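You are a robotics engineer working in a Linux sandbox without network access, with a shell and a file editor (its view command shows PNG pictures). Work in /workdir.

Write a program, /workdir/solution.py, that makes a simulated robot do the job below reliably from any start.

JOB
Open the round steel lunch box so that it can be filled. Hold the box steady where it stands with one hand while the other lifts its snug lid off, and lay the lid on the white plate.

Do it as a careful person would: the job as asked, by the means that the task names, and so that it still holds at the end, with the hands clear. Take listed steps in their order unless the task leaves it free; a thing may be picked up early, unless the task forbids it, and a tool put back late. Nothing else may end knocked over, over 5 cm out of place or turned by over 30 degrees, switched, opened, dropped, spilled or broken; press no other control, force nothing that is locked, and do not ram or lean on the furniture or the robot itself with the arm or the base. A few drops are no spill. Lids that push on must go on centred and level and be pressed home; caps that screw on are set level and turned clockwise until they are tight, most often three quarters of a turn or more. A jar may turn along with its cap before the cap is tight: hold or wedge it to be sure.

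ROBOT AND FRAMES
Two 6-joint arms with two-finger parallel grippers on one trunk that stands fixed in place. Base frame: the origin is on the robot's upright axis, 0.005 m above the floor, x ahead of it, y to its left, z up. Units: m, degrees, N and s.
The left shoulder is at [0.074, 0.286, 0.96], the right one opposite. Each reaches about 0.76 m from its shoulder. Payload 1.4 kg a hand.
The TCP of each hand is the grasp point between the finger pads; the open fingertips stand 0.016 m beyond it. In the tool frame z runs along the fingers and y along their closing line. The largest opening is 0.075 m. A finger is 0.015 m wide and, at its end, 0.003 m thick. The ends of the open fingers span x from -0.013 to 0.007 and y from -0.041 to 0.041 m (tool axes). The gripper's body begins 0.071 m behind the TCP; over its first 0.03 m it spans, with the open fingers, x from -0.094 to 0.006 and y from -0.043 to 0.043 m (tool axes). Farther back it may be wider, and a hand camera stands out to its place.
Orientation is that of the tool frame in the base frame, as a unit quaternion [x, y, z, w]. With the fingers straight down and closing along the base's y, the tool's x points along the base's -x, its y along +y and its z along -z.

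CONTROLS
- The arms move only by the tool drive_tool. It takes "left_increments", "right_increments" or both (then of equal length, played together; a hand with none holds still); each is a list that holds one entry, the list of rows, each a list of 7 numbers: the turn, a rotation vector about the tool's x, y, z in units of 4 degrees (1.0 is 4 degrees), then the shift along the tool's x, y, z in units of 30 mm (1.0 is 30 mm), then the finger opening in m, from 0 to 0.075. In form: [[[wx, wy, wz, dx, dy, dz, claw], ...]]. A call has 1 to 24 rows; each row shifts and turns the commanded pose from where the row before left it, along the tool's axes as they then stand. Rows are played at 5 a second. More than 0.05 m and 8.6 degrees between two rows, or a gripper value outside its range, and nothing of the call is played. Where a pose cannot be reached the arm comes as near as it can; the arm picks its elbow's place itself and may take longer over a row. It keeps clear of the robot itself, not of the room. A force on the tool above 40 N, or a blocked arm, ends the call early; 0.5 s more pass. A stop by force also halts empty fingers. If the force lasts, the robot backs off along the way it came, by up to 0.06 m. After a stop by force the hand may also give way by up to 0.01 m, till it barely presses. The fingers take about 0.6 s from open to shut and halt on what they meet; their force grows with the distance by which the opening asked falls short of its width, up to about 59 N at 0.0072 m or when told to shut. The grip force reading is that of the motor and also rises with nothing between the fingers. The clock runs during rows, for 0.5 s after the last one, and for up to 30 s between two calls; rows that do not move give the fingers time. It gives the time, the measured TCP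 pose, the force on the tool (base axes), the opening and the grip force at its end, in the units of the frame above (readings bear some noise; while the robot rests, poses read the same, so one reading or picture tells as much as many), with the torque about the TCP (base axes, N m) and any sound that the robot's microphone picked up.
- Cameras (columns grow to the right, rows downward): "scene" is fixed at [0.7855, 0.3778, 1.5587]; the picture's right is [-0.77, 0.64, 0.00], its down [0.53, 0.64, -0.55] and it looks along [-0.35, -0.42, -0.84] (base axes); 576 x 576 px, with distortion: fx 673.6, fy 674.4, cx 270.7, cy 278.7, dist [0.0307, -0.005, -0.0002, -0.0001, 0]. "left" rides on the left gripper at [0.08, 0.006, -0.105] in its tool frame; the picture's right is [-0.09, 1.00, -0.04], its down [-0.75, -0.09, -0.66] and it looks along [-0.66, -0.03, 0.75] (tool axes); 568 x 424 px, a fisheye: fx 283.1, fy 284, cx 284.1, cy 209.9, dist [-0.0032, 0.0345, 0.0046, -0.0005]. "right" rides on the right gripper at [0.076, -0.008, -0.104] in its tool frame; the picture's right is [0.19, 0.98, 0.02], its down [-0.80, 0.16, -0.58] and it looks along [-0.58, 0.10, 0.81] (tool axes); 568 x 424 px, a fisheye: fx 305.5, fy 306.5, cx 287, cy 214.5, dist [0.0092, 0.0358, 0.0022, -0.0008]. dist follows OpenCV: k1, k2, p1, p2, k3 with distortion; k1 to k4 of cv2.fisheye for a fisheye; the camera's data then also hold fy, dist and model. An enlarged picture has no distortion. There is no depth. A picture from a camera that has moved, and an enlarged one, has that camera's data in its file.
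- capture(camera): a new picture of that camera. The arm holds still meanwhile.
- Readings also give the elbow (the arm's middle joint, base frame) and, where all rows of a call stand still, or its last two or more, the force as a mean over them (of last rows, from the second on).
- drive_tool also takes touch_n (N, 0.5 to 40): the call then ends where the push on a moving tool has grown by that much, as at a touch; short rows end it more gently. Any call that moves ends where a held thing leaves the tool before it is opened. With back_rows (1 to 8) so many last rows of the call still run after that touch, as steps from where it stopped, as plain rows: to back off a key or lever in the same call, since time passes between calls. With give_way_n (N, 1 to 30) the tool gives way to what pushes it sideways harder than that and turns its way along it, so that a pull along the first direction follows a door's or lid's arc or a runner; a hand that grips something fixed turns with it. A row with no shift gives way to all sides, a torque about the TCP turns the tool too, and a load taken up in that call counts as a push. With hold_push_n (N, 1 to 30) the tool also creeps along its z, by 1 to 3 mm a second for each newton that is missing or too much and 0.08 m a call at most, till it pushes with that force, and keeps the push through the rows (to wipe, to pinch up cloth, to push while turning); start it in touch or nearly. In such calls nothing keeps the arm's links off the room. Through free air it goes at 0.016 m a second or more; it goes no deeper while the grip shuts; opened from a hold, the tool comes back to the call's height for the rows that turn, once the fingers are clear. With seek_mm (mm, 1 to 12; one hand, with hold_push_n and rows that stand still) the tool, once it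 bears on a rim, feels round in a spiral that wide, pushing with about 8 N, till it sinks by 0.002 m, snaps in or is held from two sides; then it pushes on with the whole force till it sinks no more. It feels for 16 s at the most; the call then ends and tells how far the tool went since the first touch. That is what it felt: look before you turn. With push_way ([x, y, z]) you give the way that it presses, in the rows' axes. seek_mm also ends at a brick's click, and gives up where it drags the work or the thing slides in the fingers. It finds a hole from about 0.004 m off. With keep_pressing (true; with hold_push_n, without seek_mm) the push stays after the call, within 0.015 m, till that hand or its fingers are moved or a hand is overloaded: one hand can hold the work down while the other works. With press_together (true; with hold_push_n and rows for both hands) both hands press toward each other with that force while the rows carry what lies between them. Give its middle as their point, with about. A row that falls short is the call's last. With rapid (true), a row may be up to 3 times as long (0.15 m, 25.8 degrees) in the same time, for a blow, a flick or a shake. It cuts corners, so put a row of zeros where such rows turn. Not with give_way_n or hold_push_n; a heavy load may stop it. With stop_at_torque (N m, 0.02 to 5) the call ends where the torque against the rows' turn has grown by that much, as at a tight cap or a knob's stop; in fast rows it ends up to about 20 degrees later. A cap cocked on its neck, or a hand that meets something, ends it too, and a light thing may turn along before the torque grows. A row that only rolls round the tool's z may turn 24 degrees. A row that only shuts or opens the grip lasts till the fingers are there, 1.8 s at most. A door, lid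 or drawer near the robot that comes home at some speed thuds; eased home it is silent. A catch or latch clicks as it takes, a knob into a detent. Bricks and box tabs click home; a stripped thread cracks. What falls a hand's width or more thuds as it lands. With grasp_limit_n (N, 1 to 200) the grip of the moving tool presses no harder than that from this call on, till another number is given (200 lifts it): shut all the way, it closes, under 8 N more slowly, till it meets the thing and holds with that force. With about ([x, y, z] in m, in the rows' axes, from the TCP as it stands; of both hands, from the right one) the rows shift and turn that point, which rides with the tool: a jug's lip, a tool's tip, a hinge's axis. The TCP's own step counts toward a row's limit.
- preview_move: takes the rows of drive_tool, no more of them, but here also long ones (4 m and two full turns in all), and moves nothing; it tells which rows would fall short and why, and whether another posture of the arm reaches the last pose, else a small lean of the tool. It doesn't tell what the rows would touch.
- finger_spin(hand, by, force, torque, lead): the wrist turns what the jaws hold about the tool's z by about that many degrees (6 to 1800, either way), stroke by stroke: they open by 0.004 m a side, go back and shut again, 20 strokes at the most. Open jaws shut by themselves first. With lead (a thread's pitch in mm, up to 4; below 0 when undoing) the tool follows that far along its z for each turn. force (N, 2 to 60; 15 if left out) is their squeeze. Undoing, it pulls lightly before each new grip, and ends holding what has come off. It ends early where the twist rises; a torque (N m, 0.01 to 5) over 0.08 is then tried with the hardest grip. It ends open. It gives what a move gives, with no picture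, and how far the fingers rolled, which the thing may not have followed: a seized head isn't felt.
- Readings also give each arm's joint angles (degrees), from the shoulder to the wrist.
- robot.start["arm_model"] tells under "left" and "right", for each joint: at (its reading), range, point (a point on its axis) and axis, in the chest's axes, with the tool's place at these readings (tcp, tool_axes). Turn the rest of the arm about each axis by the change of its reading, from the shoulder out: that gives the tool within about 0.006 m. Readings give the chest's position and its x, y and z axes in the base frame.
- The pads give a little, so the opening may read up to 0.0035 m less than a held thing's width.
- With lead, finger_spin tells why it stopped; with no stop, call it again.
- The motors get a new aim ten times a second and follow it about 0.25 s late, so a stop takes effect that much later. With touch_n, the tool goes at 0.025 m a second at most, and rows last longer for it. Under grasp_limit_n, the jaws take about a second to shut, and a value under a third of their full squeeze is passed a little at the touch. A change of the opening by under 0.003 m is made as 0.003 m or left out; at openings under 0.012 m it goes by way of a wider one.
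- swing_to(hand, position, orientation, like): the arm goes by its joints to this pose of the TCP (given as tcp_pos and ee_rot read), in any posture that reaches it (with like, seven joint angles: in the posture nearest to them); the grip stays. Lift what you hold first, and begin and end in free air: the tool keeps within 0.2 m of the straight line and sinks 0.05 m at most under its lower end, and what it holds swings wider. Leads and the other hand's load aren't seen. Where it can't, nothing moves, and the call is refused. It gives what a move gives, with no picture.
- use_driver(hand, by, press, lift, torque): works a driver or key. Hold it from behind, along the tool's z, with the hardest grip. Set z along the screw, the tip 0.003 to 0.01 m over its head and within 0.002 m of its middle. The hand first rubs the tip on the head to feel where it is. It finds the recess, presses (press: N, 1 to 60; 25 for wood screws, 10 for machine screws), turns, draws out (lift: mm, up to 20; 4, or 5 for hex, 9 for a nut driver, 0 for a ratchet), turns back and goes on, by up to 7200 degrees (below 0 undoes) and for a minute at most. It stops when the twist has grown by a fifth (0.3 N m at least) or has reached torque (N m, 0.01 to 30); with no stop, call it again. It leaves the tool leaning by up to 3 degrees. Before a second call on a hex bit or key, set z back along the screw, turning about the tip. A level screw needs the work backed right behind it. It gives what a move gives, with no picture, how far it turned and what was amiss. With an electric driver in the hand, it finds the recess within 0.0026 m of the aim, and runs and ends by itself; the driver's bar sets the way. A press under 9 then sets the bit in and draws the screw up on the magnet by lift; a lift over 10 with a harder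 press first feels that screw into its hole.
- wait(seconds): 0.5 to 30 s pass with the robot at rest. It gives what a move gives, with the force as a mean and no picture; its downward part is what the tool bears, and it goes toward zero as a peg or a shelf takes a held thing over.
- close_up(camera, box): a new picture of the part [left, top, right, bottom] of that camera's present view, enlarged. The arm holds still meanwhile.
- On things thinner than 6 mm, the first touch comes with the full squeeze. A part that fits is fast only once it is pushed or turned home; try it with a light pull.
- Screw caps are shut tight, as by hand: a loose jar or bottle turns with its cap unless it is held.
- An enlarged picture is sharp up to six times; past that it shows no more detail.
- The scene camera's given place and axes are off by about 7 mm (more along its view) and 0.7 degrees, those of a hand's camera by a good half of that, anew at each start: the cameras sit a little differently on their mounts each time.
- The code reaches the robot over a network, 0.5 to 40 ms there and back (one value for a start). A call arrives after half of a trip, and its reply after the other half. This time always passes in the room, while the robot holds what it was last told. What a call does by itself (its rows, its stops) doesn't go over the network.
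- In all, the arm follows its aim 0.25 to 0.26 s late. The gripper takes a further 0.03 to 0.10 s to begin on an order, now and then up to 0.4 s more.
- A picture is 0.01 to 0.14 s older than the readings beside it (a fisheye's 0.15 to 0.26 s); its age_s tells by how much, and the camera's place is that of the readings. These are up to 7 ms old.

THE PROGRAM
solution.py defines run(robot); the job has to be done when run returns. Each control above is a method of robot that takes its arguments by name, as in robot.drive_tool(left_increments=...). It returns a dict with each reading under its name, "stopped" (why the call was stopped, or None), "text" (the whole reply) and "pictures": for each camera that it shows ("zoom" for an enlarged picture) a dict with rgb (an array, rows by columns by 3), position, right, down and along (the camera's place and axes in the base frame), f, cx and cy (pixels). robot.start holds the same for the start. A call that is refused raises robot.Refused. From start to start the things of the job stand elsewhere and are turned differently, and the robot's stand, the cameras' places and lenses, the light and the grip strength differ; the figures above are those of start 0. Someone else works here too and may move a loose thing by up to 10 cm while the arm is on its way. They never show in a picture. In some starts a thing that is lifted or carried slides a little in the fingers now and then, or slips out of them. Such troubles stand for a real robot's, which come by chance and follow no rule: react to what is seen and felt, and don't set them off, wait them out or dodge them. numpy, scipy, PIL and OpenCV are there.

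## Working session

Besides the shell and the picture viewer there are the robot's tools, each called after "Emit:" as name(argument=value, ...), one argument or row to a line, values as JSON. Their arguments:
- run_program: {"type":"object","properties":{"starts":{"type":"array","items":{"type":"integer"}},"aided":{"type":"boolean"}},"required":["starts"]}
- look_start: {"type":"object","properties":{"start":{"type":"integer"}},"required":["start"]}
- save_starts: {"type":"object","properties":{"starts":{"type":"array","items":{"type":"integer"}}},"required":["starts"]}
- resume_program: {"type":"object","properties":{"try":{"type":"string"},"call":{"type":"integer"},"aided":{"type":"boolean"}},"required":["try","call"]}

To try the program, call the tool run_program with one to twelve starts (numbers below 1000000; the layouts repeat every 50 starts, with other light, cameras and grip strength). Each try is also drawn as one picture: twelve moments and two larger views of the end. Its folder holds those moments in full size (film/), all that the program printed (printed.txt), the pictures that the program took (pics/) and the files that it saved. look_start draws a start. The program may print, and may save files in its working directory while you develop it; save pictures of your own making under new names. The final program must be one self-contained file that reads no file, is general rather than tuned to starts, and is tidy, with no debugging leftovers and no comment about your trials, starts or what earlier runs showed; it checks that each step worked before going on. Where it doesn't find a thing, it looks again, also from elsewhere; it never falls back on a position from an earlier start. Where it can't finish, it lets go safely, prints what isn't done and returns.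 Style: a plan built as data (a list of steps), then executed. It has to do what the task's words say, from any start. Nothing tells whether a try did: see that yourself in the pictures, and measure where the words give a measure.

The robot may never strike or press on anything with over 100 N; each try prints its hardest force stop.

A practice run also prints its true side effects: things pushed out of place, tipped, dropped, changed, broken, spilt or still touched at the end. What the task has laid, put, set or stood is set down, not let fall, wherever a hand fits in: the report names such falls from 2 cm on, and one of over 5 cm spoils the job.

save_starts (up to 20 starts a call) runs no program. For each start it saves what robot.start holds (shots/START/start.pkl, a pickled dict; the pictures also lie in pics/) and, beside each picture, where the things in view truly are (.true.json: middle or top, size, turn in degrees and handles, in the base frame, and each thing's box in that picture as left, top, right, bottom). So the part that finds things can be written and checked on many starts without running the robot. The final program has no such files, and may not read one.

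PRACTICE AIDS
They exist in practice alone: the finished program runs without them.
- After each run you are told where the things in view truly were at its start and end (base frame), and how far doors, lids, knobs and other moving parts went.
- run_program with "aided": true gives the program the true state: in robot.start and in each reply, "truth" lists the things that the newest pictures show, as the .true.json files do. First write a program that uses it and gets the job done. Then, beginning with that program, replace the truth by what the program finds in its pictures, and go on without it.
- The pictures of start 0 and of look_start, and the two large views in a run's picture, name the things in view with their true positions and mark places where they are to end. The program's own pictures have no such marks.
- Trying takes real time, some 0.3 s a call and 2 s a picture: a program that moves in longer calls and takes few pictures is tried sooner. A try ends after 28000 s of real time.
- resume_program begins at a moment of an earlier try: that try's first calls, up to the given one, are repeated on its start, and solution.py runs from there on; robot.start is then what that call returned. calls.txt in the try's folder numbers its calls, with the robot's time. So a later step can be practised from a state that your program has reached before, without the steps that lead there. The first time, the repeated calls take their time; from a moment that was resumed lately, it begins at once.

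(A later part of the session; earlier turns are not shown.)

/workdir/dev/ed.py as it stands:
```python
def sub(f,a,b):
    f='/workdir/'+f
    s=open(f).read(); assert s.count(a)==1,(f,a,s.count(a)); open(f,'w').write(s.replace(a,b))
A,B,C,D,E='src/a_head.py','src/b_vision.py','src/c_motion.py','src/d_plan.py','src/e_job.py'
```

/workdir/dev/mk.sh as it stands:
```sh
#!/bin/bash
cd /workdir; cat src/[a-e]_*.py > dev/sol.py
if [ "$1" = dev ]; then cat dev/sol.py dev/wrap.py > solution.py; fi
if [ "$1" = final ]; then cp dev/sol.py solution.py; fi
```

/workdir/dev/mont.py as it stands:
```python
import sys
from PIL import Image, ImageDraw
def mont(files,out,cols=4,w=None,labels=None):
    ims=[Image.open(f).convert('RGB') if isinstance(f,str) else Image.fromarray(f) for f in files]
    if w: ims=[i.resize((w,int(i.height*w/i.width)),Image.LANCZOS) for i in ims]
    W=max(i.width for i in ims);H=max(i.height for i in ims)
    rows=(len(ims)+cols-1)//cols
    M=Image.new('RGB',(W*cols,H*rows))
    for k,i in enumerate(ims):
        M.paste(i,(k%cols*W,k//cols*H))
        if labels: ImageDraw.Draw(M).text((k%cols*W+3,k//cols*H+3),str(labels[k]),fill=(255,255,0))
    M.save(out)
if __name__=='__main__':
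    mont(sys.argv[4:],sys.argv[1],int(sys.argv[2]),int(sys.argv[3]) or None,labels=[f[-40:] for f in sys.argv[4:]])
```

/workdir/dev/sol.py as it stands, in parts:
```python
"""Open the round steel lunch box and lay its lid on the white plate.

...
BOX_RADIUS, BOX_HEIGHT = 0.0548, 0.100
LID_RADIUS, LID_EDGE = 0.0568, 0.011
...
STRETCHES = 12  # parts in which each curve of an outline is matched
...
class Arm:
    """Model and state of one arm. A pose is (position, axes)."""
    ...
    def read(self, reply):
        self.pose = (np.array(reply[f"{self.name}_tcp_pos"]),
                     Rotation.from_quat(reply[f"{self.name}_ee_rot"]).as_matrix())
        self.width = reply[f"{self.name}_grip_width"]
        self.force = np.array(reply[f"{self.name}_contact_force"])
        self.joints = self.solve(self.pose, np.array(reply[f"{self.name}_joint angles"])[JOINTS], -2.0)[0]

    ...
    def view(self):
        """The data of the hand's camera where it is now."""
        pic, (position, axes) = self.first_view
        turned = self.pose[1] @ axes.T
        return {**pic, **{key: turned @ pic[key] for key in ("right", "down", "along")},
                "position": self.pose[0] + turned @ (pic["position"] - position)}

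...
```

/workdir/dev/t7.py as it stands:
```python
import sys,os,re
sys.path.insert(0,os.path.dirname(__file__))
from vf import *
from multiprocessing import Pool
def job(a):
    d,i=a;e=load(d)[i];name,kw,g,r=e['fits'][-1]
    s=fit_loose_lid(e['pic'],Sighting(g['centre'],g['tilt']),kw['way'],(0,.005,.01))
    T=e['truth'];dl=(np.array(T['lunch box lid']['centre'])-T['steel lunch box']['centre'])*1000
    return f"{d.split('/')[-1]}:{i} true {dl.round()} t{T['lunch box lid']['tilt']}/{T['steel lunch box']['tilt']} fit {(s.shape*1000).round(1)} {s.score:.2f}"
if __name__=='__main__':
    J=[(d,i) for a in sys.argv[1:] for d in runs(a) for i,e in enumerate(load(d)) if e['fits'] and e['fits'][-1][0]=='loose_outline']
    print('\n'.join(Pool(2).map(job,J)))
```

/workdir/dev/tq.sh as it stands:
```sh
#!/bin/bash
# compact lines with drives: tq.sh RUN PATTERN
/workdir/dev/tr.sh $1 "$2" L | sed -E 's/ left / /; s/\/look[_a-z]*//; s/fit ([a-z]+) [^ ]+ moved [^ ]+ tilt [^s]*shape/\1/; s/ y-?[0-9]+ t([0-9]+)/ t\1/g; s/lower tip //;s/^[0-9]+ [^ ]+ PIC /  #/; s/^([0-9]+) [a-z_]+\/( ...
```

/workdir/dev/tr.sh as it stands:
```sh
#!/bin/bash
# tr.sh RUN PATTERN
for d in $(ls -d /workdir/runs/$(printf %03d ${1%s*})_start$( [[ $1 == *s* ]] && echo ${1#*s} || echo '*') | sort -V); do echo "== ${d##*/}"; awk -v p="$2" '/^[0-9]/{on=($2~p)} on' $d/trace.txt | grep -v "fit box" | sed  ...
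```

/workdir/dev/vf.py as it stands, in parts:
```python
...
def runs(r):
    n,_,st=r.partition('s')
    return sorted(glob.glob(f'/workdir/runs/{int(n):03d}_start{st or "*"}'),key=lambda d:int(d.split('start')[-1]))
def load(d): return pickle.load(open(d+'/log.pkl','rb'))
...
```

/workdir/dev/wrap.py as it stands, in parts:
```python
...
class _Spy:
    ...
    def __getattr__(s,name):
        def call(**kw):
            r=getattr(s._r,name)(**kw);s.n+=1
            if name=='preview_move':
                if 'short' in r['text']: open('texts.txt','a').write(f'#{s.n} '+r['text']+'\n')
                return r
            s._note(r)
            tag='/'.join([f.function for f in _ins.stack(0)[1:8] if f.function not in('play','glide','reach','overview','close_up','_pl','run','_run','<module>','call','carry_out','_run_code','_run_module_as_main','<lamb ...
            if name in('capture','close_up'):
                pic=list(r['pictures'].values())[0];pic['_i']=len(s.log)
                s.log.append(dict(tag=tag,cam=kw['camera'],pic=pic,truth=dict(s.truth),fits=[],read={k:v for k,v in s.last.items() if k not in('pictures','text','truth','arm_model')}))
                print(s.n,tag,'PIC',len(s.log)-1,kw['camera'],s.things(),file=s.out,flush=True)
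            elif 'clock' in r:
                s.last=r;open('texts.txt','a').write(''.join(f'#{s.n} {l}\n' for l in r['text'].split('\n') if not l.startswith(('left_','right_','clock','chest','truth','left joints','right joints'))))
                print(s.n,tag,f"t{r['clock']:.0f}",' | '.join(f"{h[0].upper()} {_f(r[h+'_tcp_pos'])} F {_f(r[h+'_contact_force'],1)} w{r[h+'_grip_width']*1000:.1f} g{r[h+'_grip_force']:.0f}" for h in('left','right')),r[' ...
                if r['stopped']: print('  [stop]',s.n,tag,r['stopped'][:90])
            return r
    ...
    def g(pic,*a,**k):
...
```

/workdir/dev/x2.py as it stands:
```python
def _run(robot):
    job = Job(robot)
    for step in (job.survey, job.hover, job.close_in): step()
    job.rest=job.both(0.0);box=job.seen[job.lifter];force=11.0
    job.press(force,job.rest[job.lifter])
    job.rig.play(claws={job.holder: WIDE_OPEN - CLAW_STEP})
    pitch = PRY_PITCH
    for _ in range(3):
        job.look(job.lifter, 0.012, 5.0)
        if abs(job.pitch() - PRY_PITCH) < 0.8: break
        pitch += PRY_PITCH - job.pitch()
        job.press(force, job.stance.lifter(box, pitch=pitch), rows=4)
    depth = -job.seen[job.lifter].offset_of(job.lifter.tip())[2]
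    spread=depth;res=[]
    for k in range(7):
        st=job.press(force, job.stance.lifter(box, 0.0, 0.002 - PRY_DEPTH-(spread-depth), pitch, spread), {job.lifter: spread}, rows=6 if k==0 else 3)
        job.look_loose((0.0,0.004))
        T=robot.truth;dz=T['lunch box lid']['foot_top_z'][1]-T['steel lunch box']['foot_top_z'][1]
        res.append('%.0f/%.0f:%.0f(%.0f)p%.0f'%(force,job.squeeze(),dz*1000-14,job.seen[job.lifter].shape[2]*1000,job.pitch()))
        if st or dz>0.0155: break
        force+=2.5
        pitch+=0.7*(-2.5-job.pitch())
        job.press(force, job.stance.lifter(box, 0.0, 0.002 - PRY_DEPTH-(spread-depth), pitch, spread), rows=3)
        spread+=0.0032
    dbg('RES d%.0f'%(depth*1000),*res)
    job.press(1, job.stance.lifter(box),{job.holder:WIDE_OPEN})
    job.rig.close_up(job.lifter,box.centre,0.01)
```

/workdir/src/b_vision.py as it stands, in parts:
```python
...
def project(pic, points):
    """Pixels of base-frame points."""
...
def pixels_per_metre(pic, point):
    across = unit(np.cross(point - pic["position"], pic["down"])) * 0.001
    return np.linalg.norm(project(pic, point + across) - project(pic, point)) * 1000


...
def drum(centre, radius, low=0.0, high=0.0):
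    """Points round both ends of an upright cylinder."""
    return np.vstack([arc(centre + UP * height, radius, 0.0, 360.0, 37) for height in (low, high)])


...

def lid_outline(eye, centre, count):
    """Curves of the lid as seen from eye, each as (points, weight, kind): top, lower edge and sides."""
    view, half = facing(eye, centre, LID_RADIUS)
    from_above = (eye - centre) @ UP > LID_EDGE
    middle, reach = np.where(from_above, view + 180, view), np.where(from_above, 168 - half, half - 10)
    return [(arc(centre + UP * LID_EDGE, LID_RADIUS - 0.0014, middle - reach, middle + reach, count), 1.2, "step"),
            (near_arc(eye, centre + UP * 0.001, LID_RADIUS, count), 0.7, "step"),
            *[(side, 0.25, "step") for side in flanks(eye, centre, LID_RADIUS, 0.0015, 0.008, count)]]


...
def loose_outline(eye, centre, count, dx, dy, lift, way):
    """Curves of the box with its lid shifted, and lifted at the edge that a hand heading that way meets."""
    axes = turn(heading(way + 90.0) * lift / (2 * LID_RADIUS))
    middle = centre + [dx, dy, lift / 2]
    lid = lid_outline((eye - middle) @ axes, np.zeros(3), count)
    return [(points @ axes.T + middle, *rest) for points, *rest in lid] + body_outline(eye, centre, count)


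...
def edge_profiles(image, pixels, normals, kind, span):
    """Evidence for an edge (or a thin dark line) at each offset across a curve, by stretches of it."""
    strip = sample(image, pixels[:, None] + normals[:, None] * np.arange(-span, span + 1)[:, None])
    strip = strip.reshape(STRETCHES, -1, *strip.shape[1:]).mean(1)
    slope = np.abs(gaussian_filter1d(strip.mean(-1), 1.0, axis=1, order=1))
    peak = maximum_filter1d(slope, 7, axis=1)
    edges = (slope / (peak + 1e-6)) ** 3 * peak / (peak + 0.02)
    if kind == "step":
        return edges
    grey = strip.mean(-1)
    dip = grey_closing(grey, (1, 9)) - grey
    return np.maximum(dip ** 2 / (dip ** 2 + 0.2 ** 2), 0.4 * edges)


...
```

```bash
cd /workdir && cat > dev/tn.sh <<'E'
#!/bin/bash
# tn.sh RUNsSTART from to : trace lines
d=/workdir/runs/$(printf %03d ${1%s*})_start${1#*s}
awk -v a=$2 -v b=$3 '/^[0-9]/{on=($1>=a && $1<=b)} on' $d/trace.txt | grep -v "fit box" | sed -E 's/ left / /; s/moved [^ ]+ tilt [^s]*shape//; s/ y-?[0-9]+ t([0-9]+)/ t\1/g; s/^([0-9]+) [a-z_]+\/([a-z_]+)/\1 \2/; s/score //; s/ t[0-9]+ L/ L/' | ( [ "$4" = R ] && cat || sed -E 's/\| R [^s]*//' ) | tr '\n' '~' | sed -E 's/ *~ +/ | /g' | tr '~' '\n' | cut -c1-200
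E
chmod +x dev/tn.sh; dev/tn.sh 32s19 53 125; echo; dev/tn.sh 32s2 37 72; dev/tn.sh 32s2 215 256; python3 dev/vf.py 4 390 32s19:pry#0,slip_under#0,slip_under#1 32s2:pry#0,slip_under#0,slip_under#1,slip_under#2,slip_under#3
```

```text
53 press L 629,-57,852 F 8,21,-5 w0.0 g35 
55 hold L 629,-57,852 F 4,23,0 w0.0 g35 
56 picture_of_box PIC 12 box 655,-115,795 t0 lid 655,-115,853 t0 | s0.61 r58 z-10.7 a-87 p-3.7 | N 21/27
60 press L 631,-55,859 F 8,20,-4 w14.1 g0 
61 picture_of_box PIC 13 box 656,-114,795 t0 lid 656,-114,855 t2 | fit loose 637,-129,867  0,1,5 0.53 | s0.53 r58 z-11.1 a-88 p-3.3
63 relax L 631,-55,859 F 8,20,-5 w14.1 g0 
65 press L 634,-43,856 F -3,1,1 w14.1 g0 
67 slip_under L 632,-24,853 F 7,-2,-4 w14.1 g0 
69 home_in L 632,-56,891 F 1,0,-3 w74.7 g0 
71 home_in L 632,-54,891 F -1,-1,1 w74.7 g0 
73 home_in L 630,-56,893 F -2,1,0 w74.7 g0 
74 picture_of_box PIC 14 box 656,-113,795 t0 lid 655,-113,854 t0 | s0.48 r56 z-7.7 a-73 p11.5
76 home_in L 642,-46,889 F -9,4,2 w74.7 g0 
78 home_in L 642,-46,892 F -12,4,3 w74.7 g0 
79 picture_of_box PIC 15 box 657,-113,795 t0 lid 656,-113,854 t0 | s0.50 r60 z-8.1 a-85 p10.1
81 home_in L 644,-43,894 F -1,0,0 w74.7 g0 
83 home_in L 644,-44,893 F 2,-1,-1 w74.7 g0 
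84 picture_of_box PIC 16 box 657,-113,795 t0 lid 656,-113,854 t0 | s0.51 r62 z-7.6 a-87 p10.5
86 press L 638,-52,893 F 2,1,0 w74.7 g0 
87 picture_of_box PIC 17 box 657,-113,795 t0 lid 656,-113,854 t0 | s0.51 r57 z-7.4 a-83 p10.4
89 slip_under L 633,-59,892 F -4,2,1 w38.1 g0 
90 picture_of_box PIC 18 box 657,-114,795 t0 lid 657,-116,857 t6 | fit loose 650,-121,864  -1,1,0 0.36 | s0.36 r50 z8.9 a-74 p9.7
92 close_in L 623,-18,869 F 1,-1,2 w9.2 g50 
93 picture_of_box PIC 19 right box 657,-113,795 t0 lid 652,-85,853 t3 | s0.32 r72 z7.3 a75
94 picture_of_box PIC 20 box 657,-113,795 t0 lid 652,-85,853 t3 | s0.47 r84 z5.2 a-74 p1.6
96 close_in L 623,-18,869 F 0,-1,1 w9.2 g50 
97 picture_of_box PIC 21 right box 657,-113,795 t0 lid 652,-85,853 t3 | s0.32 r58 z-10.4 a75
99 home_in L 623,-18,869 F 1,-0,2 w9.2 g50 
100 picture_of_box PIC 22 right box 657,-113,795 t0 lid 652,-85,853 t3 | s0.33 r38 z-4.2 a73
102 home_in L 623,-18,869 F 1,-2,3 w9.2 g50 
103 picture_of_box PIC 23 right box 657,-113,795 t0 lid 652,-85,853 t3 | s0.32 r40 z-12.1 a71
105 home_in L 641,-36,863 F -13,4,8 w9.2 g50 
107 home_in L 643,-35,864 F -3,0,3 w9.2 g50 
109 home_in L 644,-37,864 F 8,-2,0 w9.2 g50 
110 picture_of_box PIC 24 box 657,-113,795 t0 lid 674,-102,853 t1 | s0.37 r63 z12.4 a-91 p-2.0
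112 home_in L 642,-37,862 F -6,4,6 w9.2 g50 
114 home_in L 641,-37,862 F 5,-0,2 w9.2 g50 
116 home_in L 640,-37,862 F -1,1,5 w9.2 g50 
117 picture_of_box PIC 25 box 657,-113,795 t0 lid 674,-100,857 t6 | s0.39 r64 z12.1 a-91 p-6.5
119 home_in L 642,-39,864 F 6,-1,0 w9.2 g50 
121 home_in L 641,-38,862 F 6,-1,2 w9.2 g50 
123 home_in L 640,-38,862 F 8,-2,2 w9.2 g50 
124 picture_of_box PIC 26 box 657,-113,795 t0 lid 675,-101,856 t4 | s0.38 r64 z11.4 a-90 p-6.0

37 press L 652,71,823 F 6,22,-6 w0.0 g40 
39 hold L 654,72,822 F 5,22,-2 w0.0 g39 
40 picture_of_box PIC 10 box 671,18,786 t0 lid 671,18,844 t0 | s0.55 r57 z-12.4 a-82 p-3.8 | N 22/27
44 press L 656,72,831 F 10,20,-8 w16.7 g0 
45 picture_of_box PIC 11 box 672,17,786 t0 lid 672,17,848 t3 | fit loose 667,-1,833  -2,-1,7 0.45 | s0.45 r57 z-12.7 a-84 p-4.1
47 relax L 656,72,830 F 5,22,-5 w16.7 g0 
49 press L 656,82,830 F -5,1,1 w16.7 g0 
51 slip_under L 653,100,826 F 4,-1,-4 w16.9 g0 
53 home_in L 656,73,861 F 5,1,-3 w74.9 g0 
55 home_in L 656,73,863 F 1,1,1 w74.9 g0 
57 home_in L 656,72,863 F -2,2,0 w74.9 g0 
58 picture_of_box PIC 12 box 671,16,786 t0 lid 668,20,843 t0 | s0.41 r56 z-8.1 a-82 p11.5
60 home_in L 657,82,862 F -0,-0,-0 w74.9 g0 
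61 picture_of_box PIC 13 box 671,16,786 t0 lid 668,20,843 t0 | s0.41 r62 z-8.4 a-82 p11.6
63 home_in L 660,86,861 F -1,0,0 w74.9 g0 
64 picture_of_box PIC 14 box 671,16,786 t0 lid 668,20,843 t0 | s0.43 r65 z-10.1 a-84 p12.1
66 press L 654,72,861 F -3,2,2 w74.9 g0 
67 picture_of_box PIC 15 box 671,16,786 t0 lid 668,20,843 t0 | s0.42 r55 z-10.8 a-80 p12.1
69 slip_under L 655,73,857 F -2,3,1 w31.9 g1 
70 picture_of_box PIC 16 box 672,16,789 t3 lid 670,15,846 t3 | fit loose 671,6,834  -2,2,0 0.41 | s0.41 r57 z-0.4 a-80 p9.6
72 close_in L 642,107,851 F 4,-0,-0 w0.0 g39 
215 press L 656,67,829 F 5,20,-4 w15.0 g0 
216 picture_of_box PIC 43 box 672,12,786 t0 lid 671,8,845 t2 | fit loose 667,-6,833  -1,-3,3 0.44 | s0.44 r57 z-14.1 a-83 p-2.2
220 press L 657,67,831 F 4,21,-5 w18.8 g0 
221 picture_of_box PIC 44 box 672,12,786 t0 lid 671,8,847 t4 | fit loose 667,-6,833  0,-4,6 0.43 | s0.43 r57 z-14.1 a-84 p-1.6
223 relax L 657,67,831 F 3,22,-4 w18.8 g0 
225 press L 659,77,833 F -5,0,2 w19.0 g0 
227 slip_under L 657,94,832 F 12,-2,-7 w19.0 g0 
229 home_in L 658,69,862 F 4,1,-5 w75.0 g0 
231 home_in L 657,68,862 F -2,1,0 w75.0 g0 
233 home_in L 657,68,863 F -5,3,0 w75.0 g0 
234 picture_of_box PIC 45 box 671,11,786 t0 lid 670,7,843 t0 | s0.39 r57 z-11.1 a-80 p11.8
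236 home_in L 660,75,867 F -6,1,2 w75.0 g0 
238 home_in L 662,75,869 F 2,-0,0 w75.0 g0 
240 home_in L 660,75,867 F -6,1,0 w75.0 g0 
241 picture_of_box PIC 46 box 671,12,786 t0 lid 670,7,843 t0 | s0.38 r60 z-5.9 a-83 p12.3
243 home_in L 663,82,866 F -4,-0,1 w75.0 g0 
245 home_in L 662,79,865 F 0,-0,0 w75.0 g0 
247 home_in L 662,82,864 F -6,0,0 w75.0 g0 
248 picture_of_box PIC 47 box 671,12,786 t0 lid 670,7,843 t0 | s0.38 r67 z-9.0 a-86 p13.6
250 press L 657,66,865 F 0,2,0 w75.0 g0 
251 picture_of_box PIC 48 box 671,11,786 t0 lid 670,7,843 t0 | s0.38 r56 z-8.7 a-81 p14.1
253 slip_under L 658,67,865 F -9,4,2 w35.9 g0 
254 picture_of_box PIC 49 box 672,11,786 t0 lid 671,4,846 t4 | fit loose 672,4,832  -1,-8,4 0.50 | s0.50 r54 z8.9 a-80 p12.9
256 close_in L 645,106,844 F 1,-1,1 w0.0 g36 Traceback (most recent call last):
  File "/workdir/dev/vf.py", line 35, in <module>
    mont(ims,'/workdir/dev/m1.png',int(sys.argv[1]),int(sys.argv[2]),labels=lab)
    ~~~~^^^^^^^^^^^^^^^^^^^^^^^^^^^^^^^^^^^^^^^^^^^^^^^^^^^^^^^^^^^^^^^^^^^^^^^^
  File "/workdir/dev/mont.py", line 6, in mont
    W=max(i.width for i in ims);H=max(i.height for i in ims)
ValueError: max() iterable argument is empty
```

View /workdir/dev/m1.png

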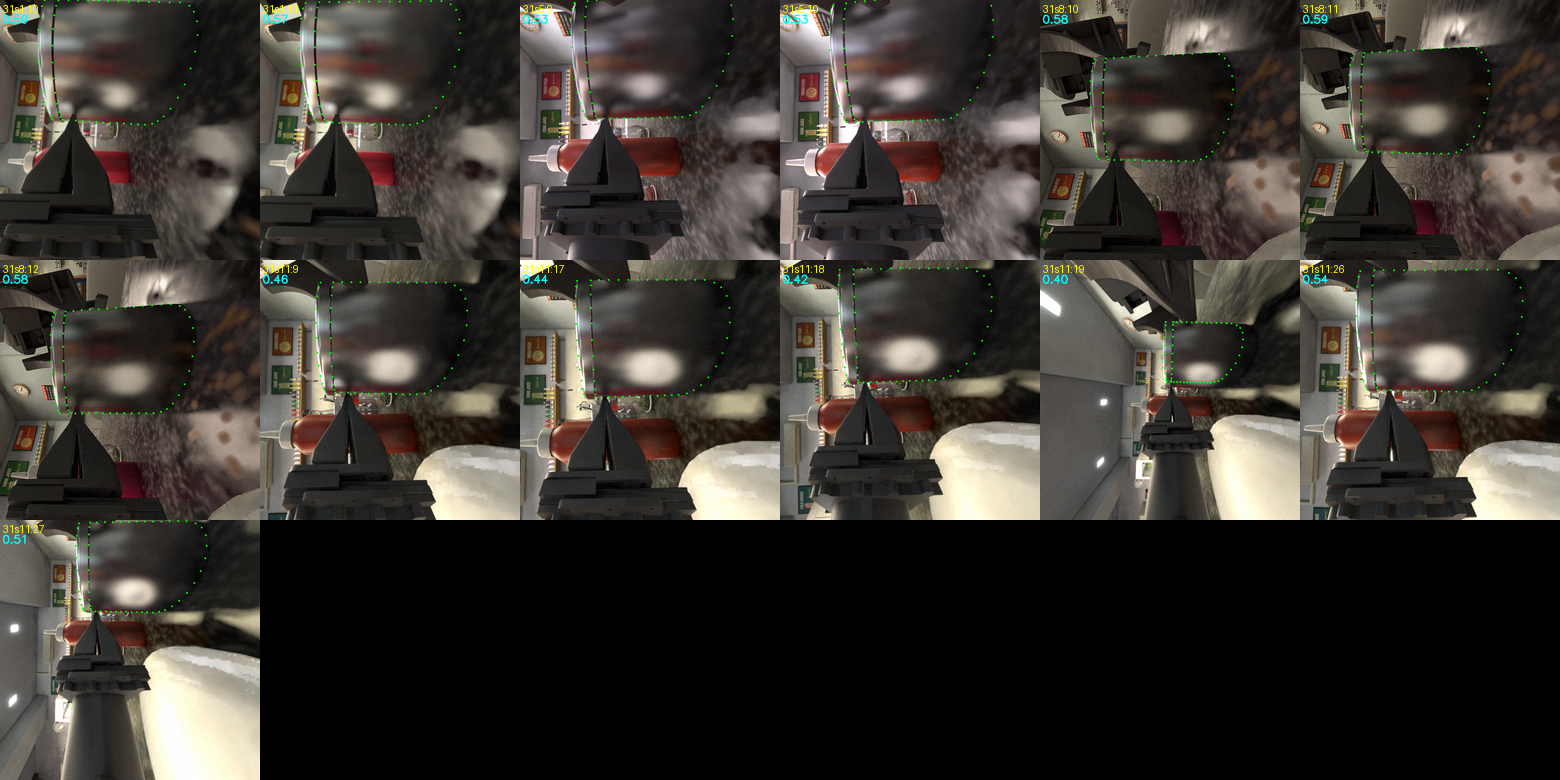

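```bash
cd /workdir && sed -i "s/'overview','close_up'/'overview','close_up','picture_of_box'/" dev/wrap.py && python3 dev/vf.py 4 390 32s19:13,17,18 32s2:15,16,48,49 32s11:11
```

```text
(no output)
```

View /workdir/dev/m1.png

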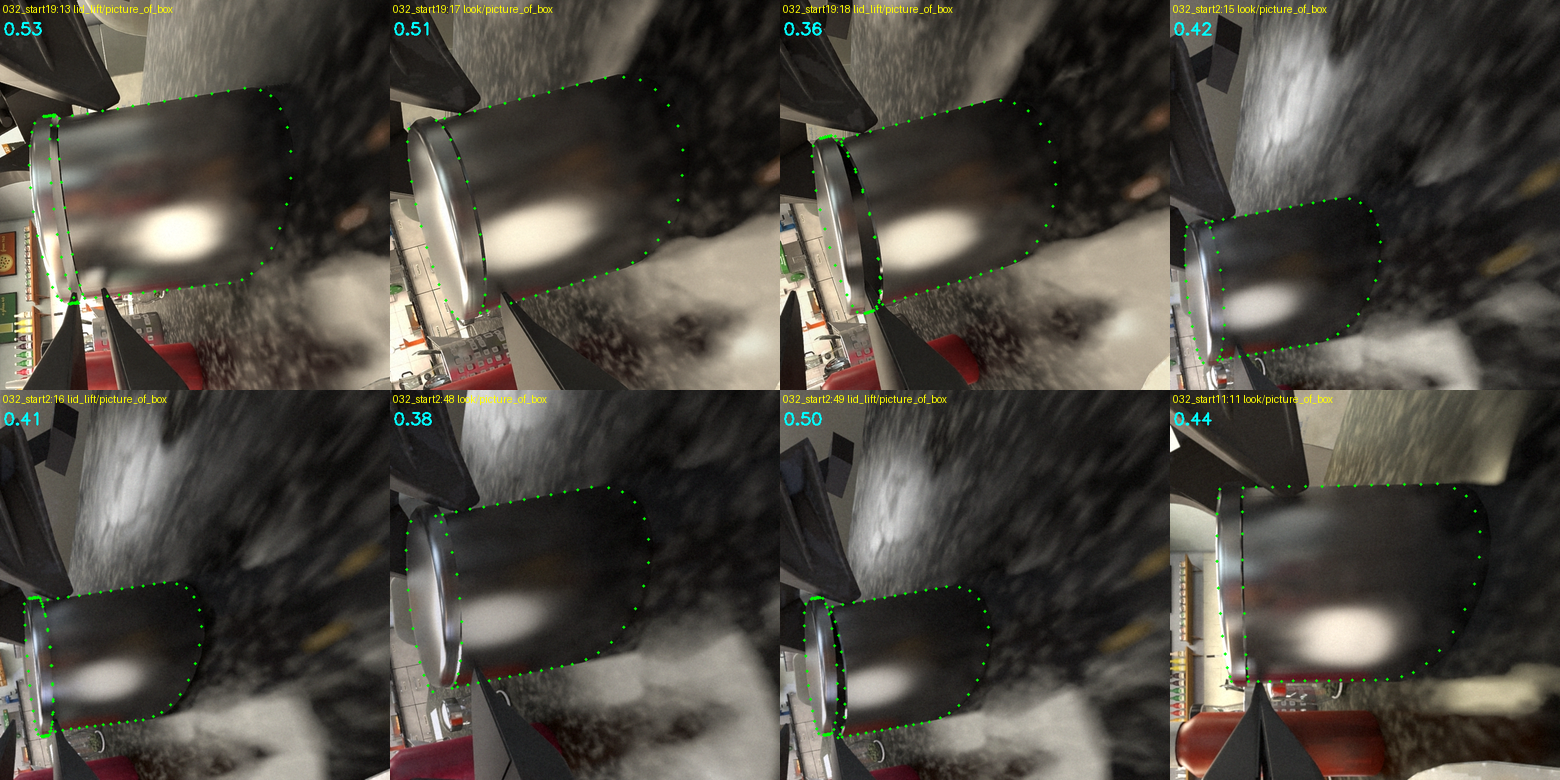

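```bash
cd /workdir && dev/tn.sh 32s2 72 200 | grep -E "PIC|press|relax" | sed 's/picture_of_box //' | cut -c1-150; cat runs/032_start*/texts.txt | grep -v -E "short" | sed -E 's/^#[0-9]+ //' | sed -E 's/[0-9.]+/N/g' | sort | uniq -c | sort -rn | cut -c1-200 | head
```

```text
73 PIC 17 right box 671,18,786 t0 lid 669,13,843 t0 | s0.49 r70 z4.1 a69
74 PIC 18 box 671,18,786 t0 lid 669,13,843 t0 | s0.39 r82 z17.0 a-73 p2.5
77 PIC 19 right box 671,18,786 t0 lid 669,13,843 t0 | s0.41 r58 z-7.4 a73
80 PIC 20 right box 671,18,786 t0 lid 669,13,843 t0 | s0.36 r42 z-14.3 a69
87 PIC 21 box 671,18,786 t0 lid 669,13,843 t0 | s0.38 r65 z-8.8 a-85 p-1.8
89 press L 657,81,821 F -5,3,1 w0.0 g40 
91 press L 654,76,821 F -6,12,2 w0.0 g39 
92 PIC 22 box 670,17,786 t0 lid 669,12,843 t0 | s0.36 r56 z-10.8 a-80 p-1.8 | N 11/13
104 press L 653,70,823 F 1,21,-4 w0.0 g39 
107 PIC 23 box 671,17,786 t0 lid 669,12,843 t0 | s0.38 r56 z-10.5 a-82 p-1.9 | N 23/27
111 press L 654,71,822 F -13,25,7 w0.0 g39 
112 PIC 24 box 671,17,787 t0 lid 670,12,844 t0 | s0.34 r56 z-1.0 a-82 p-2.4 | N 25/27
114 relax L 654,71,822 F -10,24,4 w0.0 g39 
116 press L 658,81,821 F -8,1,4 w0.0 g39 
119 PIC 25 right box 672,17,786 t0 lid 670,12,843 t0 | s0.51 r71 z1.7 a67
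120 PIC 26 box 672,17,786 t0 lid 670,12,843 t0 | s0.43 r77 z1.6 a-67 p0.5
123 PIC 27 right box 672,17,786 t0 lid 670,12,843 t0 | s0.41 r57 z-8.5 a74
126 PIC 28 right box 672,17,786 t0 lid 670,12,843 t0 | s0.39 r42 z-12.0 a69
133 PIC 29 box 672,17,786 t0 lid 670,12,843 t0 | s0.37 r66 z-9.1 a-86 p-2.1
135 press L 657,80,821 F 5,2,-3 w0.0 g39 
137 press L 654,74,822 F -6,12,1 w0.0 g39 
138 PIC 30 box 670,15,786 t0 lid 669,11,843 t0 | s0.36 r57 z-10.9 a-79 p-2.7 | N 11/13
150 press L 652,68,823 F -6,23,1 w0.0 g39 
153 PIC 31 box 671,15,786 t0 lid 670,10,843 t0 | s0.36 r57 z-10.7 a-81 p-2.5 | N 22/27
157 press L 655,69,830 F 0,22,-5 w14.6 g0 
158 PIC 32 box 672,14,786 t0 lid 671,10,843 t0 | fit loose 666,-4,833  -1,-3,-1 0.41 | s0.41 r57 z-12.0 a-82 p-1.9
162 press L 655,68,832 F 4,22,-6 w18.6 g0 
163 PIC 33 box 672,14,786 t0 lid 671,10,843 t0 | fit loose 666,-3,833  -1,-4,-1 0.41 | s0.41 r56 z-12.0 a-83 p-1.2
165 relax L 655,68,832 F 4,22,-4 w18.6 g0 
167 press L 657,78,833 F -5,1,2 w18.6 g0 
170 PIC 34 right box 671,14,786 t0 lid 670,9,843 t0 | s0.51 r69 z0.8 a69
171 PIC 35 box 671,14,786 t0 lid 670,9,843 t0 | s0.39 r77 z11.2 a-68 p0.3
174 PIC 36 right box 671,14,786 t0 lid 670,9,843 t0 | s0.41 r58 z-7.9 a73
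177 PIC 37 right box 671,14,786 t0 lid 670,9,843 t0 | s0.38 r40 z-11.8 a70
182 PIC 38 box 671,14,786 t0 lid 670,9,843 t0 | s0.38 r68 z-7.2 a-88 p-2.9
185 PIC 39 box 671,14,786 t0 lid 670,9,843 t0 | s0.39 r66 z-13.5 a-86 p-1.9
190 PIC 40 box 671,14,786 t0 lid 670,9,843 t0 | s0.39 r62 z-10.8 a-84 p-1.7
192 press L 657,78,821 F -7,2,2 w0.0 g34 
194 press L 656,73,822 F 6,10,-3 w0.0 g35 
195 PIC 41 box 671,13,786 t0 lid 670,9,843 t0 | s0.37 r58 z-11.2 a-81 p-2.9 | N 10/13
      5 heard: pop
```

```bash
cd /workdir && dev/tq.sh 32s11 'pry|hold/press|lid_lift' | sed 's/picture_of_box //' | cut -c1-200; cat > dev/t15.py <<'E'
# lid state relative to the box after the pop, at the spatula stage
import sys,os
sys.path.insert(0,os.path.dirname(__file__))
from vf import *
for a in sys.argv[1:]:
  for d in runs(a):
    o=[];last=None
    for i,e in enumerate(load(d)):
        T=e['truth']
        if 'lunch box lid' not in T or 'steel lunch box' not in T: continue
        v=(*np.rint((np.array(T['lunch box lid']['centre'])-T['steel lunch box']['centre'])*1000-[0,0,58]).astype(int).tolist(),T['lunch box lid']['tilt'],T['steel lunch box']['tilt'])
        if abs(v[0])+abs(v[1])>40: break
        if last is None or np.abs(np.subtract(v,last)).max()>1: o.append('%d:%d,%d,%d t%d/%d'%(i,*v));last=v
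    print(d.split('/')[-1],' | '.join(o))
E
python3 dev/t15.py 29 30 31 32 | cut -c1-330
```

```text
== 032_start11
34 press L 694,13,846 F 6,7,-4 w0.0 g40 
43 press L 694,9,848 F 0,17,-0 w0.0 g39 
50 press L 695,9,847 F -3,17,2 w0.0 g39 
55 press L 693,11,847 F 7,13,-5 w11.8 g0 | #13 box 710,-47,799 t0 lid 710,-47,858 t0 | loose 2,-2,0 0.47 | s0.47 r63 z-14.8 a-82 p-2.1
60 press L 693,11,845 F 2,16,-4 w15.6 g0 | #14 box 710,-47,800 t0 lid 710,-47,858 t0 | loose 0,-1,-0 0.48 | s0.48 r63 z-18.9 a-82 p-1.8
85 press L 693,14,845 F -5,12,3 w0.0 g39 
94 press L 689,10,843 F -3,18,2 w0.0 g39 
101 press L 688,11,845 F 6,15,-4 w14.4 g0 | #23 box 707,-46,799 t0 lid 707,-46,858 t0 | loose -2,1,-0 0.47 | s0.47 r56 z-16.6 a-86 p-3.6
106 press L 688,11,843 F -2,17,-1 w18.6 g0 | #24 box 708,-46,799 t0 lid 708,-46,858 t0 | loose -1,0,0 0.49 | s0.49 r56 z-20.6 a-84 p-2.7
142 press L 693,15,846 F -3,10,1 w0.0 g39 
151 press L 688,10,843 F -6,18,6 w0.0 g39 
158 press L 689,11,845 F 8,14,-6 w14.8 g0 | #34 box 705,-46,799 t0 lid 705,-46,858 t0 | loose 3,2,-0 0.47 | s0.47 r56 z-17.0 a-88 p-1.5
163 press L 688,11,844 F 7,14,-6 w18.6 g0 | #35 box 705,-46,800 t0 lid 705,-46,858 t0 | loose 3,1,-0 0.47 | s0.47 r56 z-20.7 a-87 p-1.3
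189 press L 684,16,839 F 2,9,-2 w0.0 g40 
198 press L 683,14,840 F 0,16,-0 w0.0 g39 
205 press L 682,15,844 F -6,17,-0 w17.9 g0 | #43 box 701,-43,800 t0 lid 701,-43,858 t0 | loose 3,0,-0 0.47 | s0.47 r56 z-20.2 a-84 p-1.1
210 press L 682,15,843 F 2,15,-5 w21.7 g0 | #44 box 701,-43,800 t0 lid 701,-43,858 t0 | loose 3,1,-0 0.46 | s0.46 r56 z-24.2 a-84 p-0.9
029_start11 
030_start11 
031_start1 0:0,0,0 t0/0 | 12:0,0,3 t3/0 | 13:0,0,1 t0/0 | 17:-1,-1,5 t4/0 | 18:-20,10,46 t16/0
031_start5 1:0,0,0 t0/0 | 16:-13,-1,5 t7/0 | 17:-31,1,51 t17/0
031_start8 0:0,0,0 t0/0 | 13:0,-1,3 t2/0 | 14:0,0,1 t0/0 | 17:-1,-4,4 t6/0 | 18:-6,14,58 t16/0
031_start11 1:0,0,1 t0/0
032_start2 0:0,0,0 t0/0 | 11:0,0,4 t3/0 | 12:-3,4,-1 t0/0 | 16:-2,-1,-1 t3/3 | 17:-2,-5,-1 t0/0 | 42:-1,-3,-1 t0/0 | 43:-1,-4,1 t2/0 | 44:-1,-4,3 t4/0 | 45:-1,-4,-1 t0/0 | 49:-1,-7,2 t4/0 | 50:0,-8,-1 t0/0 | 53:-1,-6,-1 t0/0 | 56:-1,-4,-1 t0/0
032_start9 0:0,0,0 t0/0 | 12:0,0,2 t2/0 | 13:0,0,1 t0/0 | 17:0,-7,5 t8/0 | 18:-13,11,52 t14/0
032_start11 1:0,0,1 t0/0
032_start19 0:0,0,0 t0/0 | 13:0,0,2 t2/0 | 14:-1,0,1 t0/0 | 18:0,-2,4 t6/0 | 19:-5,28,0 t3/0 | 24:17,11,0 t1/0 | 25:17,13,4 t6/0 | 26:18,12,3 t4/0 | 27:2,27,0 t3/0
032_start20 0:0,0,0 t0/0 | 12:0,0,3 t3/0 | 13:0,0,2 t0/0 | 16:0,0,4 t5/0 | 17:-14,11,51 t14/0
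032_start22 0:0,0,0 t0/0 | 12:0,-1,2 t1/0 | 17:0,-3,4 t5/0 | 18:-14,9,52 t16/0
```

```bash
cd /workdir && for d in runs/02[3-9]_* runs/03*; do [ -f $d/texts.txt ] && echo -n "${d#runs/0}:$(grep -h heard $d/texts.txt | sed 's/ heard: //' | tr '\n' ',') "; done | sed 's/_start/s/g'; echo; python3 - <<'X'
import sys;sys.path.insert(0,'/workdir/dev')
from ed import *
sub(B,'''def lid_outline(eye, centre, count):''','''def lid_outline(eye, centre, count, lower_edge="step"):''')
sub(B,'''LID_RADIUS, count), 0.7, "step"),''','''LID_RADIUS, count), 0.7, lower_edge),''')
sub(B,'''np.zeros(3), count)
    return [(points @''','''np.zeros(3), count, "fall")
    return [(points @''')
sub(B,'''    strip = strip.reshape(STRETCHES, -1, *strip.shape[1:]).mean(1)
    slope = np.abs(gaussian_filter1d(strip.mean(-1), 1.0, axis=1, order=1))
''','''    grey = strip.reshape(STRETCHES, -1, *strip.shape[1:]).mean((1, 3))
    slope = gaussian_filter1d(grey, 1.0, axis=1, order=1)
    slope = np.maximum(-slope, 0.0) if kind == "fall" else np.abs(slope)
''')
sub(B,'''    if kind == "step":
        return edges
    grey = strip.mean(-1)
''','''    if kind != "seam":
        return edges
''')
X
bash dev/mk.sh; python3 dev/t7.py 31 32 | sed 's/_start/s/; s/  */ /g'; python3 - <<'E'
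import pickle
L=pickle.load(open('/workdir/runs/032_start9/log.pkl','rb'))
print({k:v for k,v in L[12]['read'].items() if 'left' not in k and 'right' not in k})
E
```

```text
25s11: 27s1:#33 ['stopped', 'text', 'clock', 'left_tcp_pos', 'left_ee_rot', 'left_contact_force', 'left_wrist_torque', 'left_grip_width', 'left_grip_force', 'left_joint angles', 'left_elbow', 'right_tcp_pos', 'right_ee_rot', 'right_contact_force', 'right_wrist_torque', 'right_grip_width', 'right_grip_force', 'right_joint angles', 'right_elbow', "left joints allow a turn about the tool's z of", "right joints allow a turn about the tool's z of", 'chest position', 'chest axes', 'heard', 'truth', 'pictures'],heard: pop,#35 ['stopped', 'text', 'clock', 'left_tcp_pos', 'left_ee_rot', 'left_contact_force', 'left_wrist_torque', 'left_grip_width', 'left_grip_force', 'left_joint angles', 'left_elbow', 'right_tcp_pos', 'right_ee_rot', 'right_contact_force', 'right_wrist_torque', 'right_grip_width', 'right_grip_force', 'right_joint angles', 'right_elbow', "left joints allow a turn about the tool's z of", "right joints allow a turn about the tool's z of", 'chest position', 'chest axes', 'heard', 'truth', 'pictures'],heard: snap, 27s10:#26 ['stopped', 'text', 'clock', 'left_tcp_pos', 'left_ee_rot', 'left_contact_force', 'left_wrist_torque', 'left_grip_width', 'left_grip_force', 'left_joint angles', 'left_elbow', 'right_tcp_pos', 'right_ee_rot', 'right_contact_force', 'right_wrist_torque', 'right_grip_width', 'right_grip_force', 'right_joint angles', 'right_elbow', "left joints allow a turn about the tool's z of", "right joints allow a turn about the tool's z of", 'chest position', 'chest axes', 'heard', 'truth', 'pictures'],heard: pop, 27s2: 27s4: 27s5:#35 ['stopped', 'text', 'clock', 'left_tcp_pos', 'left_ee_rot',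 'left_contact_force', 'left_wrist_torque', 'left_grip_width', 'left_grip_force', 'left_joint angles', 'left_elbow', 'right_tcp_pos', 'right_ee_rot', 'right_contact_force', 'right_wrist_torque', 'right_grip_width', 'right_grip_force', 'right_joint angles', 'right_elbow', "left joints allow a turn about the tool's z of", "right joints allow a turn about the tool's z of", 'chest position', 'chest axes', 'heard', 'truth', 'pictures'],heard: pop,#37 ['stopped', 'text', 'clock', 'left_tcp_pos', 'left_ee_rot', 'left_contact_force', 'left_wrist_torque', 'left_grip_width', 'left_grip_force', 'left_joint angles', 'left_elbow', 'right_tcp_pos', 'right_ee_rot', 'right_contact_force', 'right_wrist_torque', 'right_grip_width', 'right_grip_force', 'right_joint angles', 'right_elbow', "left joints allow a turn about the tool's z of", "right joints allow a turn about the tool's z of", 'chest position', 'chest axes', 'heard', 'truth', 'pictures'],heard: snap, 27s57: 27s6: 27s61: 27s8:#18 ['stopped', 'text', 'clock', 'left_tcp_pos', 'left_ee_rot', 'left_contact_force', 'left_wrist_torque', 'left_grip_width', 'left_grip_force', 'left_joint angles', 'left_elbow', 'right_tcp_pos', 'right_ee_rot', 'right_contact_force', 'right_wrist_torque', 'right_grip_width', 'right_grip_force', 'right_joint angles', 'right_elbow', "left joints allow a turn about the tool's z of", "right joints allow a turn about the tool's z of", 'chest position', 'chest axes', 'heard', 'truth', 'pictures'],heard: pop, 27s9:#24 ['stopped', 'text', 'clock', 'left_tcp_pos', 'left_ee_rot', 'left_contact_force', 'left_wrist_torque', 'left_grip_width', 'left_grip_force', 'left_joint angles', 'left_elbow', 'right_tcp_pos', 'right_ee_rot', 'right_contact_force', 'right_wrist_torque', 'right_grip_width', 'right_grip_force', 'right_joint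 angles', 'right_elbow', "left joints allow a turn about the tool's z of", "right joints allow a turn about the tool's z of", 'chest position', 'chest axes', 'heard', 'truth', 'pictures'],heard: pop,#26 ['stopped', 'text', 'clock', 'left_tcp_pos', 'left_ee_rot', 'left_contact_force', 'left_wrist_torque', 'left_grip_width', 'left_grip_force', 'left_joint angles', 'left_elbow', 'right_tcp_pos', 'right_ee_rot', 'right_contact_force', 'right_wrist_torque', 'right_grip_width', 'right_grip_force', 'right_joint angles', 'right_elbow', "left joints allow a turn about the tool's z of", "right joints allow a turn about the tool's z of", 'chest position', 'chest axes', 'heard', 'truth', 'pictures'],heard: snap, 28s11: 31s1:#40pop, 31s11: 31s5:#50pop, 31s8:#40pop, 32s11: 32s19:#60pop, 32s2:#44pop, 32s20:#46pop, 32s22:#49pop, 32s9:#49pop, 
031s1:12 true [ 0. 0. 61.] t3/0 fit [-3.7 0.8 5.6] 0.36
031s1:17 true [-1. -1. 63.] t4/0 fit [-1.8 0.6 8.5] 0.34
031s5:11 true [ 0. 0. 59.] t1/0 fit [ 0.2 2.2 -0.6] 0.41
031s5:16 true [-13. -1. 63.] t7/0 fit [ 0.3 -3.3 4.1] 0.33
031s8:13 true [ 0. -1. 61.] t2/0 fit [ 1.1 -1.5 4.5] 0.51
031s8:17 true [-1. -4. 62.] t6/0 fit [-6.8 -1.7 9.1] 0.43
032s2:11 true [ 0. 0. 62.] t3/0 fit [-1.3 -0.9 7.1] 0.44
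032s2:16 true [-2. -1. 57.] t3/3 fit [-1.3 1.9 0.4] 0.39
032s2:32 true [-1. -4. 57.] t0/0 fit [-2.5 -2.7 0.8] 0.40
032s2:33 true [-1. -4. 57.] t0/0 fit [-1. -3.8 -0.7] 0.40
032s2:43 true [-1. -4. 59.] t2/0 fit [-1.1 -2.6 2.9] 0.43
032s2:44 true [-1. -4. 61.] t4/0 fit [-5.7 -1.2 -0.7] 0.42
032s2:49 true [-1. -7. 60.] t4/0 fit [-0.8 -7.2 3.7] 0.50
032s9:12 true [ 0. 0. 60.] t2/0 fit [-1.9 -3.8 5.3] 0.49
032s9:17 true [ 0. -7. 63.] t8/0 fit [-0.2 -5.8 10.9] 0.36
032s11:13 true [ 0. 0. 59.] t0/0 fit [-2.5 2.2 -0.4] 0.47
032s11:14 true [ 0. 0. 58.] t0/0 fit [-2.6 2.8 -0.7] 0.48
032s11:23 true [ 0. 0. 59.] t0/0 fit [-1.4 0.7 -0.2] 0.48
032s11:24 true [ 0. 0. 59.] t0/0 fit [-1.6 0.6 0.1] 0.49
032s11:34 true [ 0. 0. 59.] t0/0 fit [ 4.6 -3.4 0.4] 0.45
032s11:35 true [ 0. 0. 58.] t0/0 fit [ 1.3 1.7 -0.3] 0.47
032s11:43 true [ 0. 0. 58.] t0/0 fit [ 3.5 -4.1 -0.1] 0.48
032s11:44 true [ 0. 0. 58.] t0/0 fit [ 3.4 -4.2 0. ] 0.46
032s19:13 true [ 0. 0. 60.] t2/0 fit [ 0.8 -0.3 5.1] 0.50
032s19:18 true [ 0. -2. 62.] t6/0 fit [-0.2 -1.1 9.4] 0.36
032s19:53 true [-208. 172. -34.] t166/0 fit [ 5.9 -5.6 -0.5] 0.34
032s19:54 true [-207. 173. -34.] t166/0 fit [ 1.6 1.3 -0.7] 0.32
032s20:12 true [ 0. 0. 61.] t3/0 fit [-0.5 1.2 5.8] 0.44
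032s20:16 true [ 0. 0. 62.] t5/0 fit [1.5 0.5 9.2] 0.38
032s22:11 true [ 0. 0. 57.] t0/0 fit [-1. 0. -0.] 0.39
032s22:12 true [ 0. -1. 60.] t1/0 fit [-3.3 3. -1. ] 0.44
032s22:17 true [ 0. -3. 62.] t5/0 fit [-2.9 -0.5 9.3] 0.40
{'stopped': None, 'clock': 32.6, 'chest position': [0.0002, -0.0002, 0.96], 'chest axes': [[1.0, 0.0, 0.0], [0.0, 1.0, 0.0], [0.0, 0.0, 1.0]], 'heard': 'pop'}
```

```bash
cd /workdir && python3 - <<'E'
import sys;sys.path.insert(0,'dev')
from vf import *
np.set_printoptions(precision=2,suppress=True,linewidth=170)
for st,I in((2,(15,48)),(19,(13,17)),(11,(11,))):
  L=load(runs(f'32s{st}')[0]);S=pickle.load(open(f'/workdir/shots/{st}/start.pkl','rb'));a=Arm(S,'left')
  for i in I:
    e=L[i];a.read(e['read']);view=a.view();g=e['fits'][-1][2];pic=e['pic']
    pts=drum(g['centre'],LID_RADIUS,-BOX_HEIGHT,LID_EDGE)
    px=project(view,pts);more=(0.024 if 'lift' in e['tag'] else 0.016)*pixels_per_metre(view,pts.mean(0))
    low,high=np.clip([px.min(0)-more,px.max(0)+more],0,[568,424])
    ray=lambda u,v:view['position']+pic['along']+pic['right']*(u-pic['cx'])/pic['f']+pic['down']*(v-pic['cy'])/pic['f']
    print(st,i,low.round(),high.round(),pic['rgb'].shape,'f %.0f c %.0f %.0f'%(pic['f'],pic['cx'],pic['cy']),'axis',round(pic['along']@view['along'],3),*[project(view,ray(u,v)).round().astype(int) for u,v in((0,0),(568,0),(568,568),(0,568),(284,284))])
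E
```

```text
2 15 [256.   0.] [566. 220.] (568, 568, 3) f 259 c 13 555 axis 1.0 [ 260 -160] [565 -88] [635 218] [253 224] [486  -9]
2 48 [256.   0.] [562. 220.] (568, 568, 3) f 329 c 16 472 axis 1.0 [258 -93] [551 -33] [594 267] [254 296] [466  71]
19 13 [200.   0.] [550. 243.] (568, 568, 3) f 344 c 136 440 axis 1.0 [212 -72] [538 -36] [577 291] [188 313] [417  83]
19 17 [256.   0.] [556. 244.] (568, 568, 3) f 387 c 65 462 axis 1.0 [261 -66] [550 -21] [586 269] [250 290] [451  86]
11 11 [176.   0.] [524. 230.] (568, 568, 3) f 306 c 123 439 axis 1.0 [185 -85] [516 -38] [561 293] [156 325] [406  74]
```

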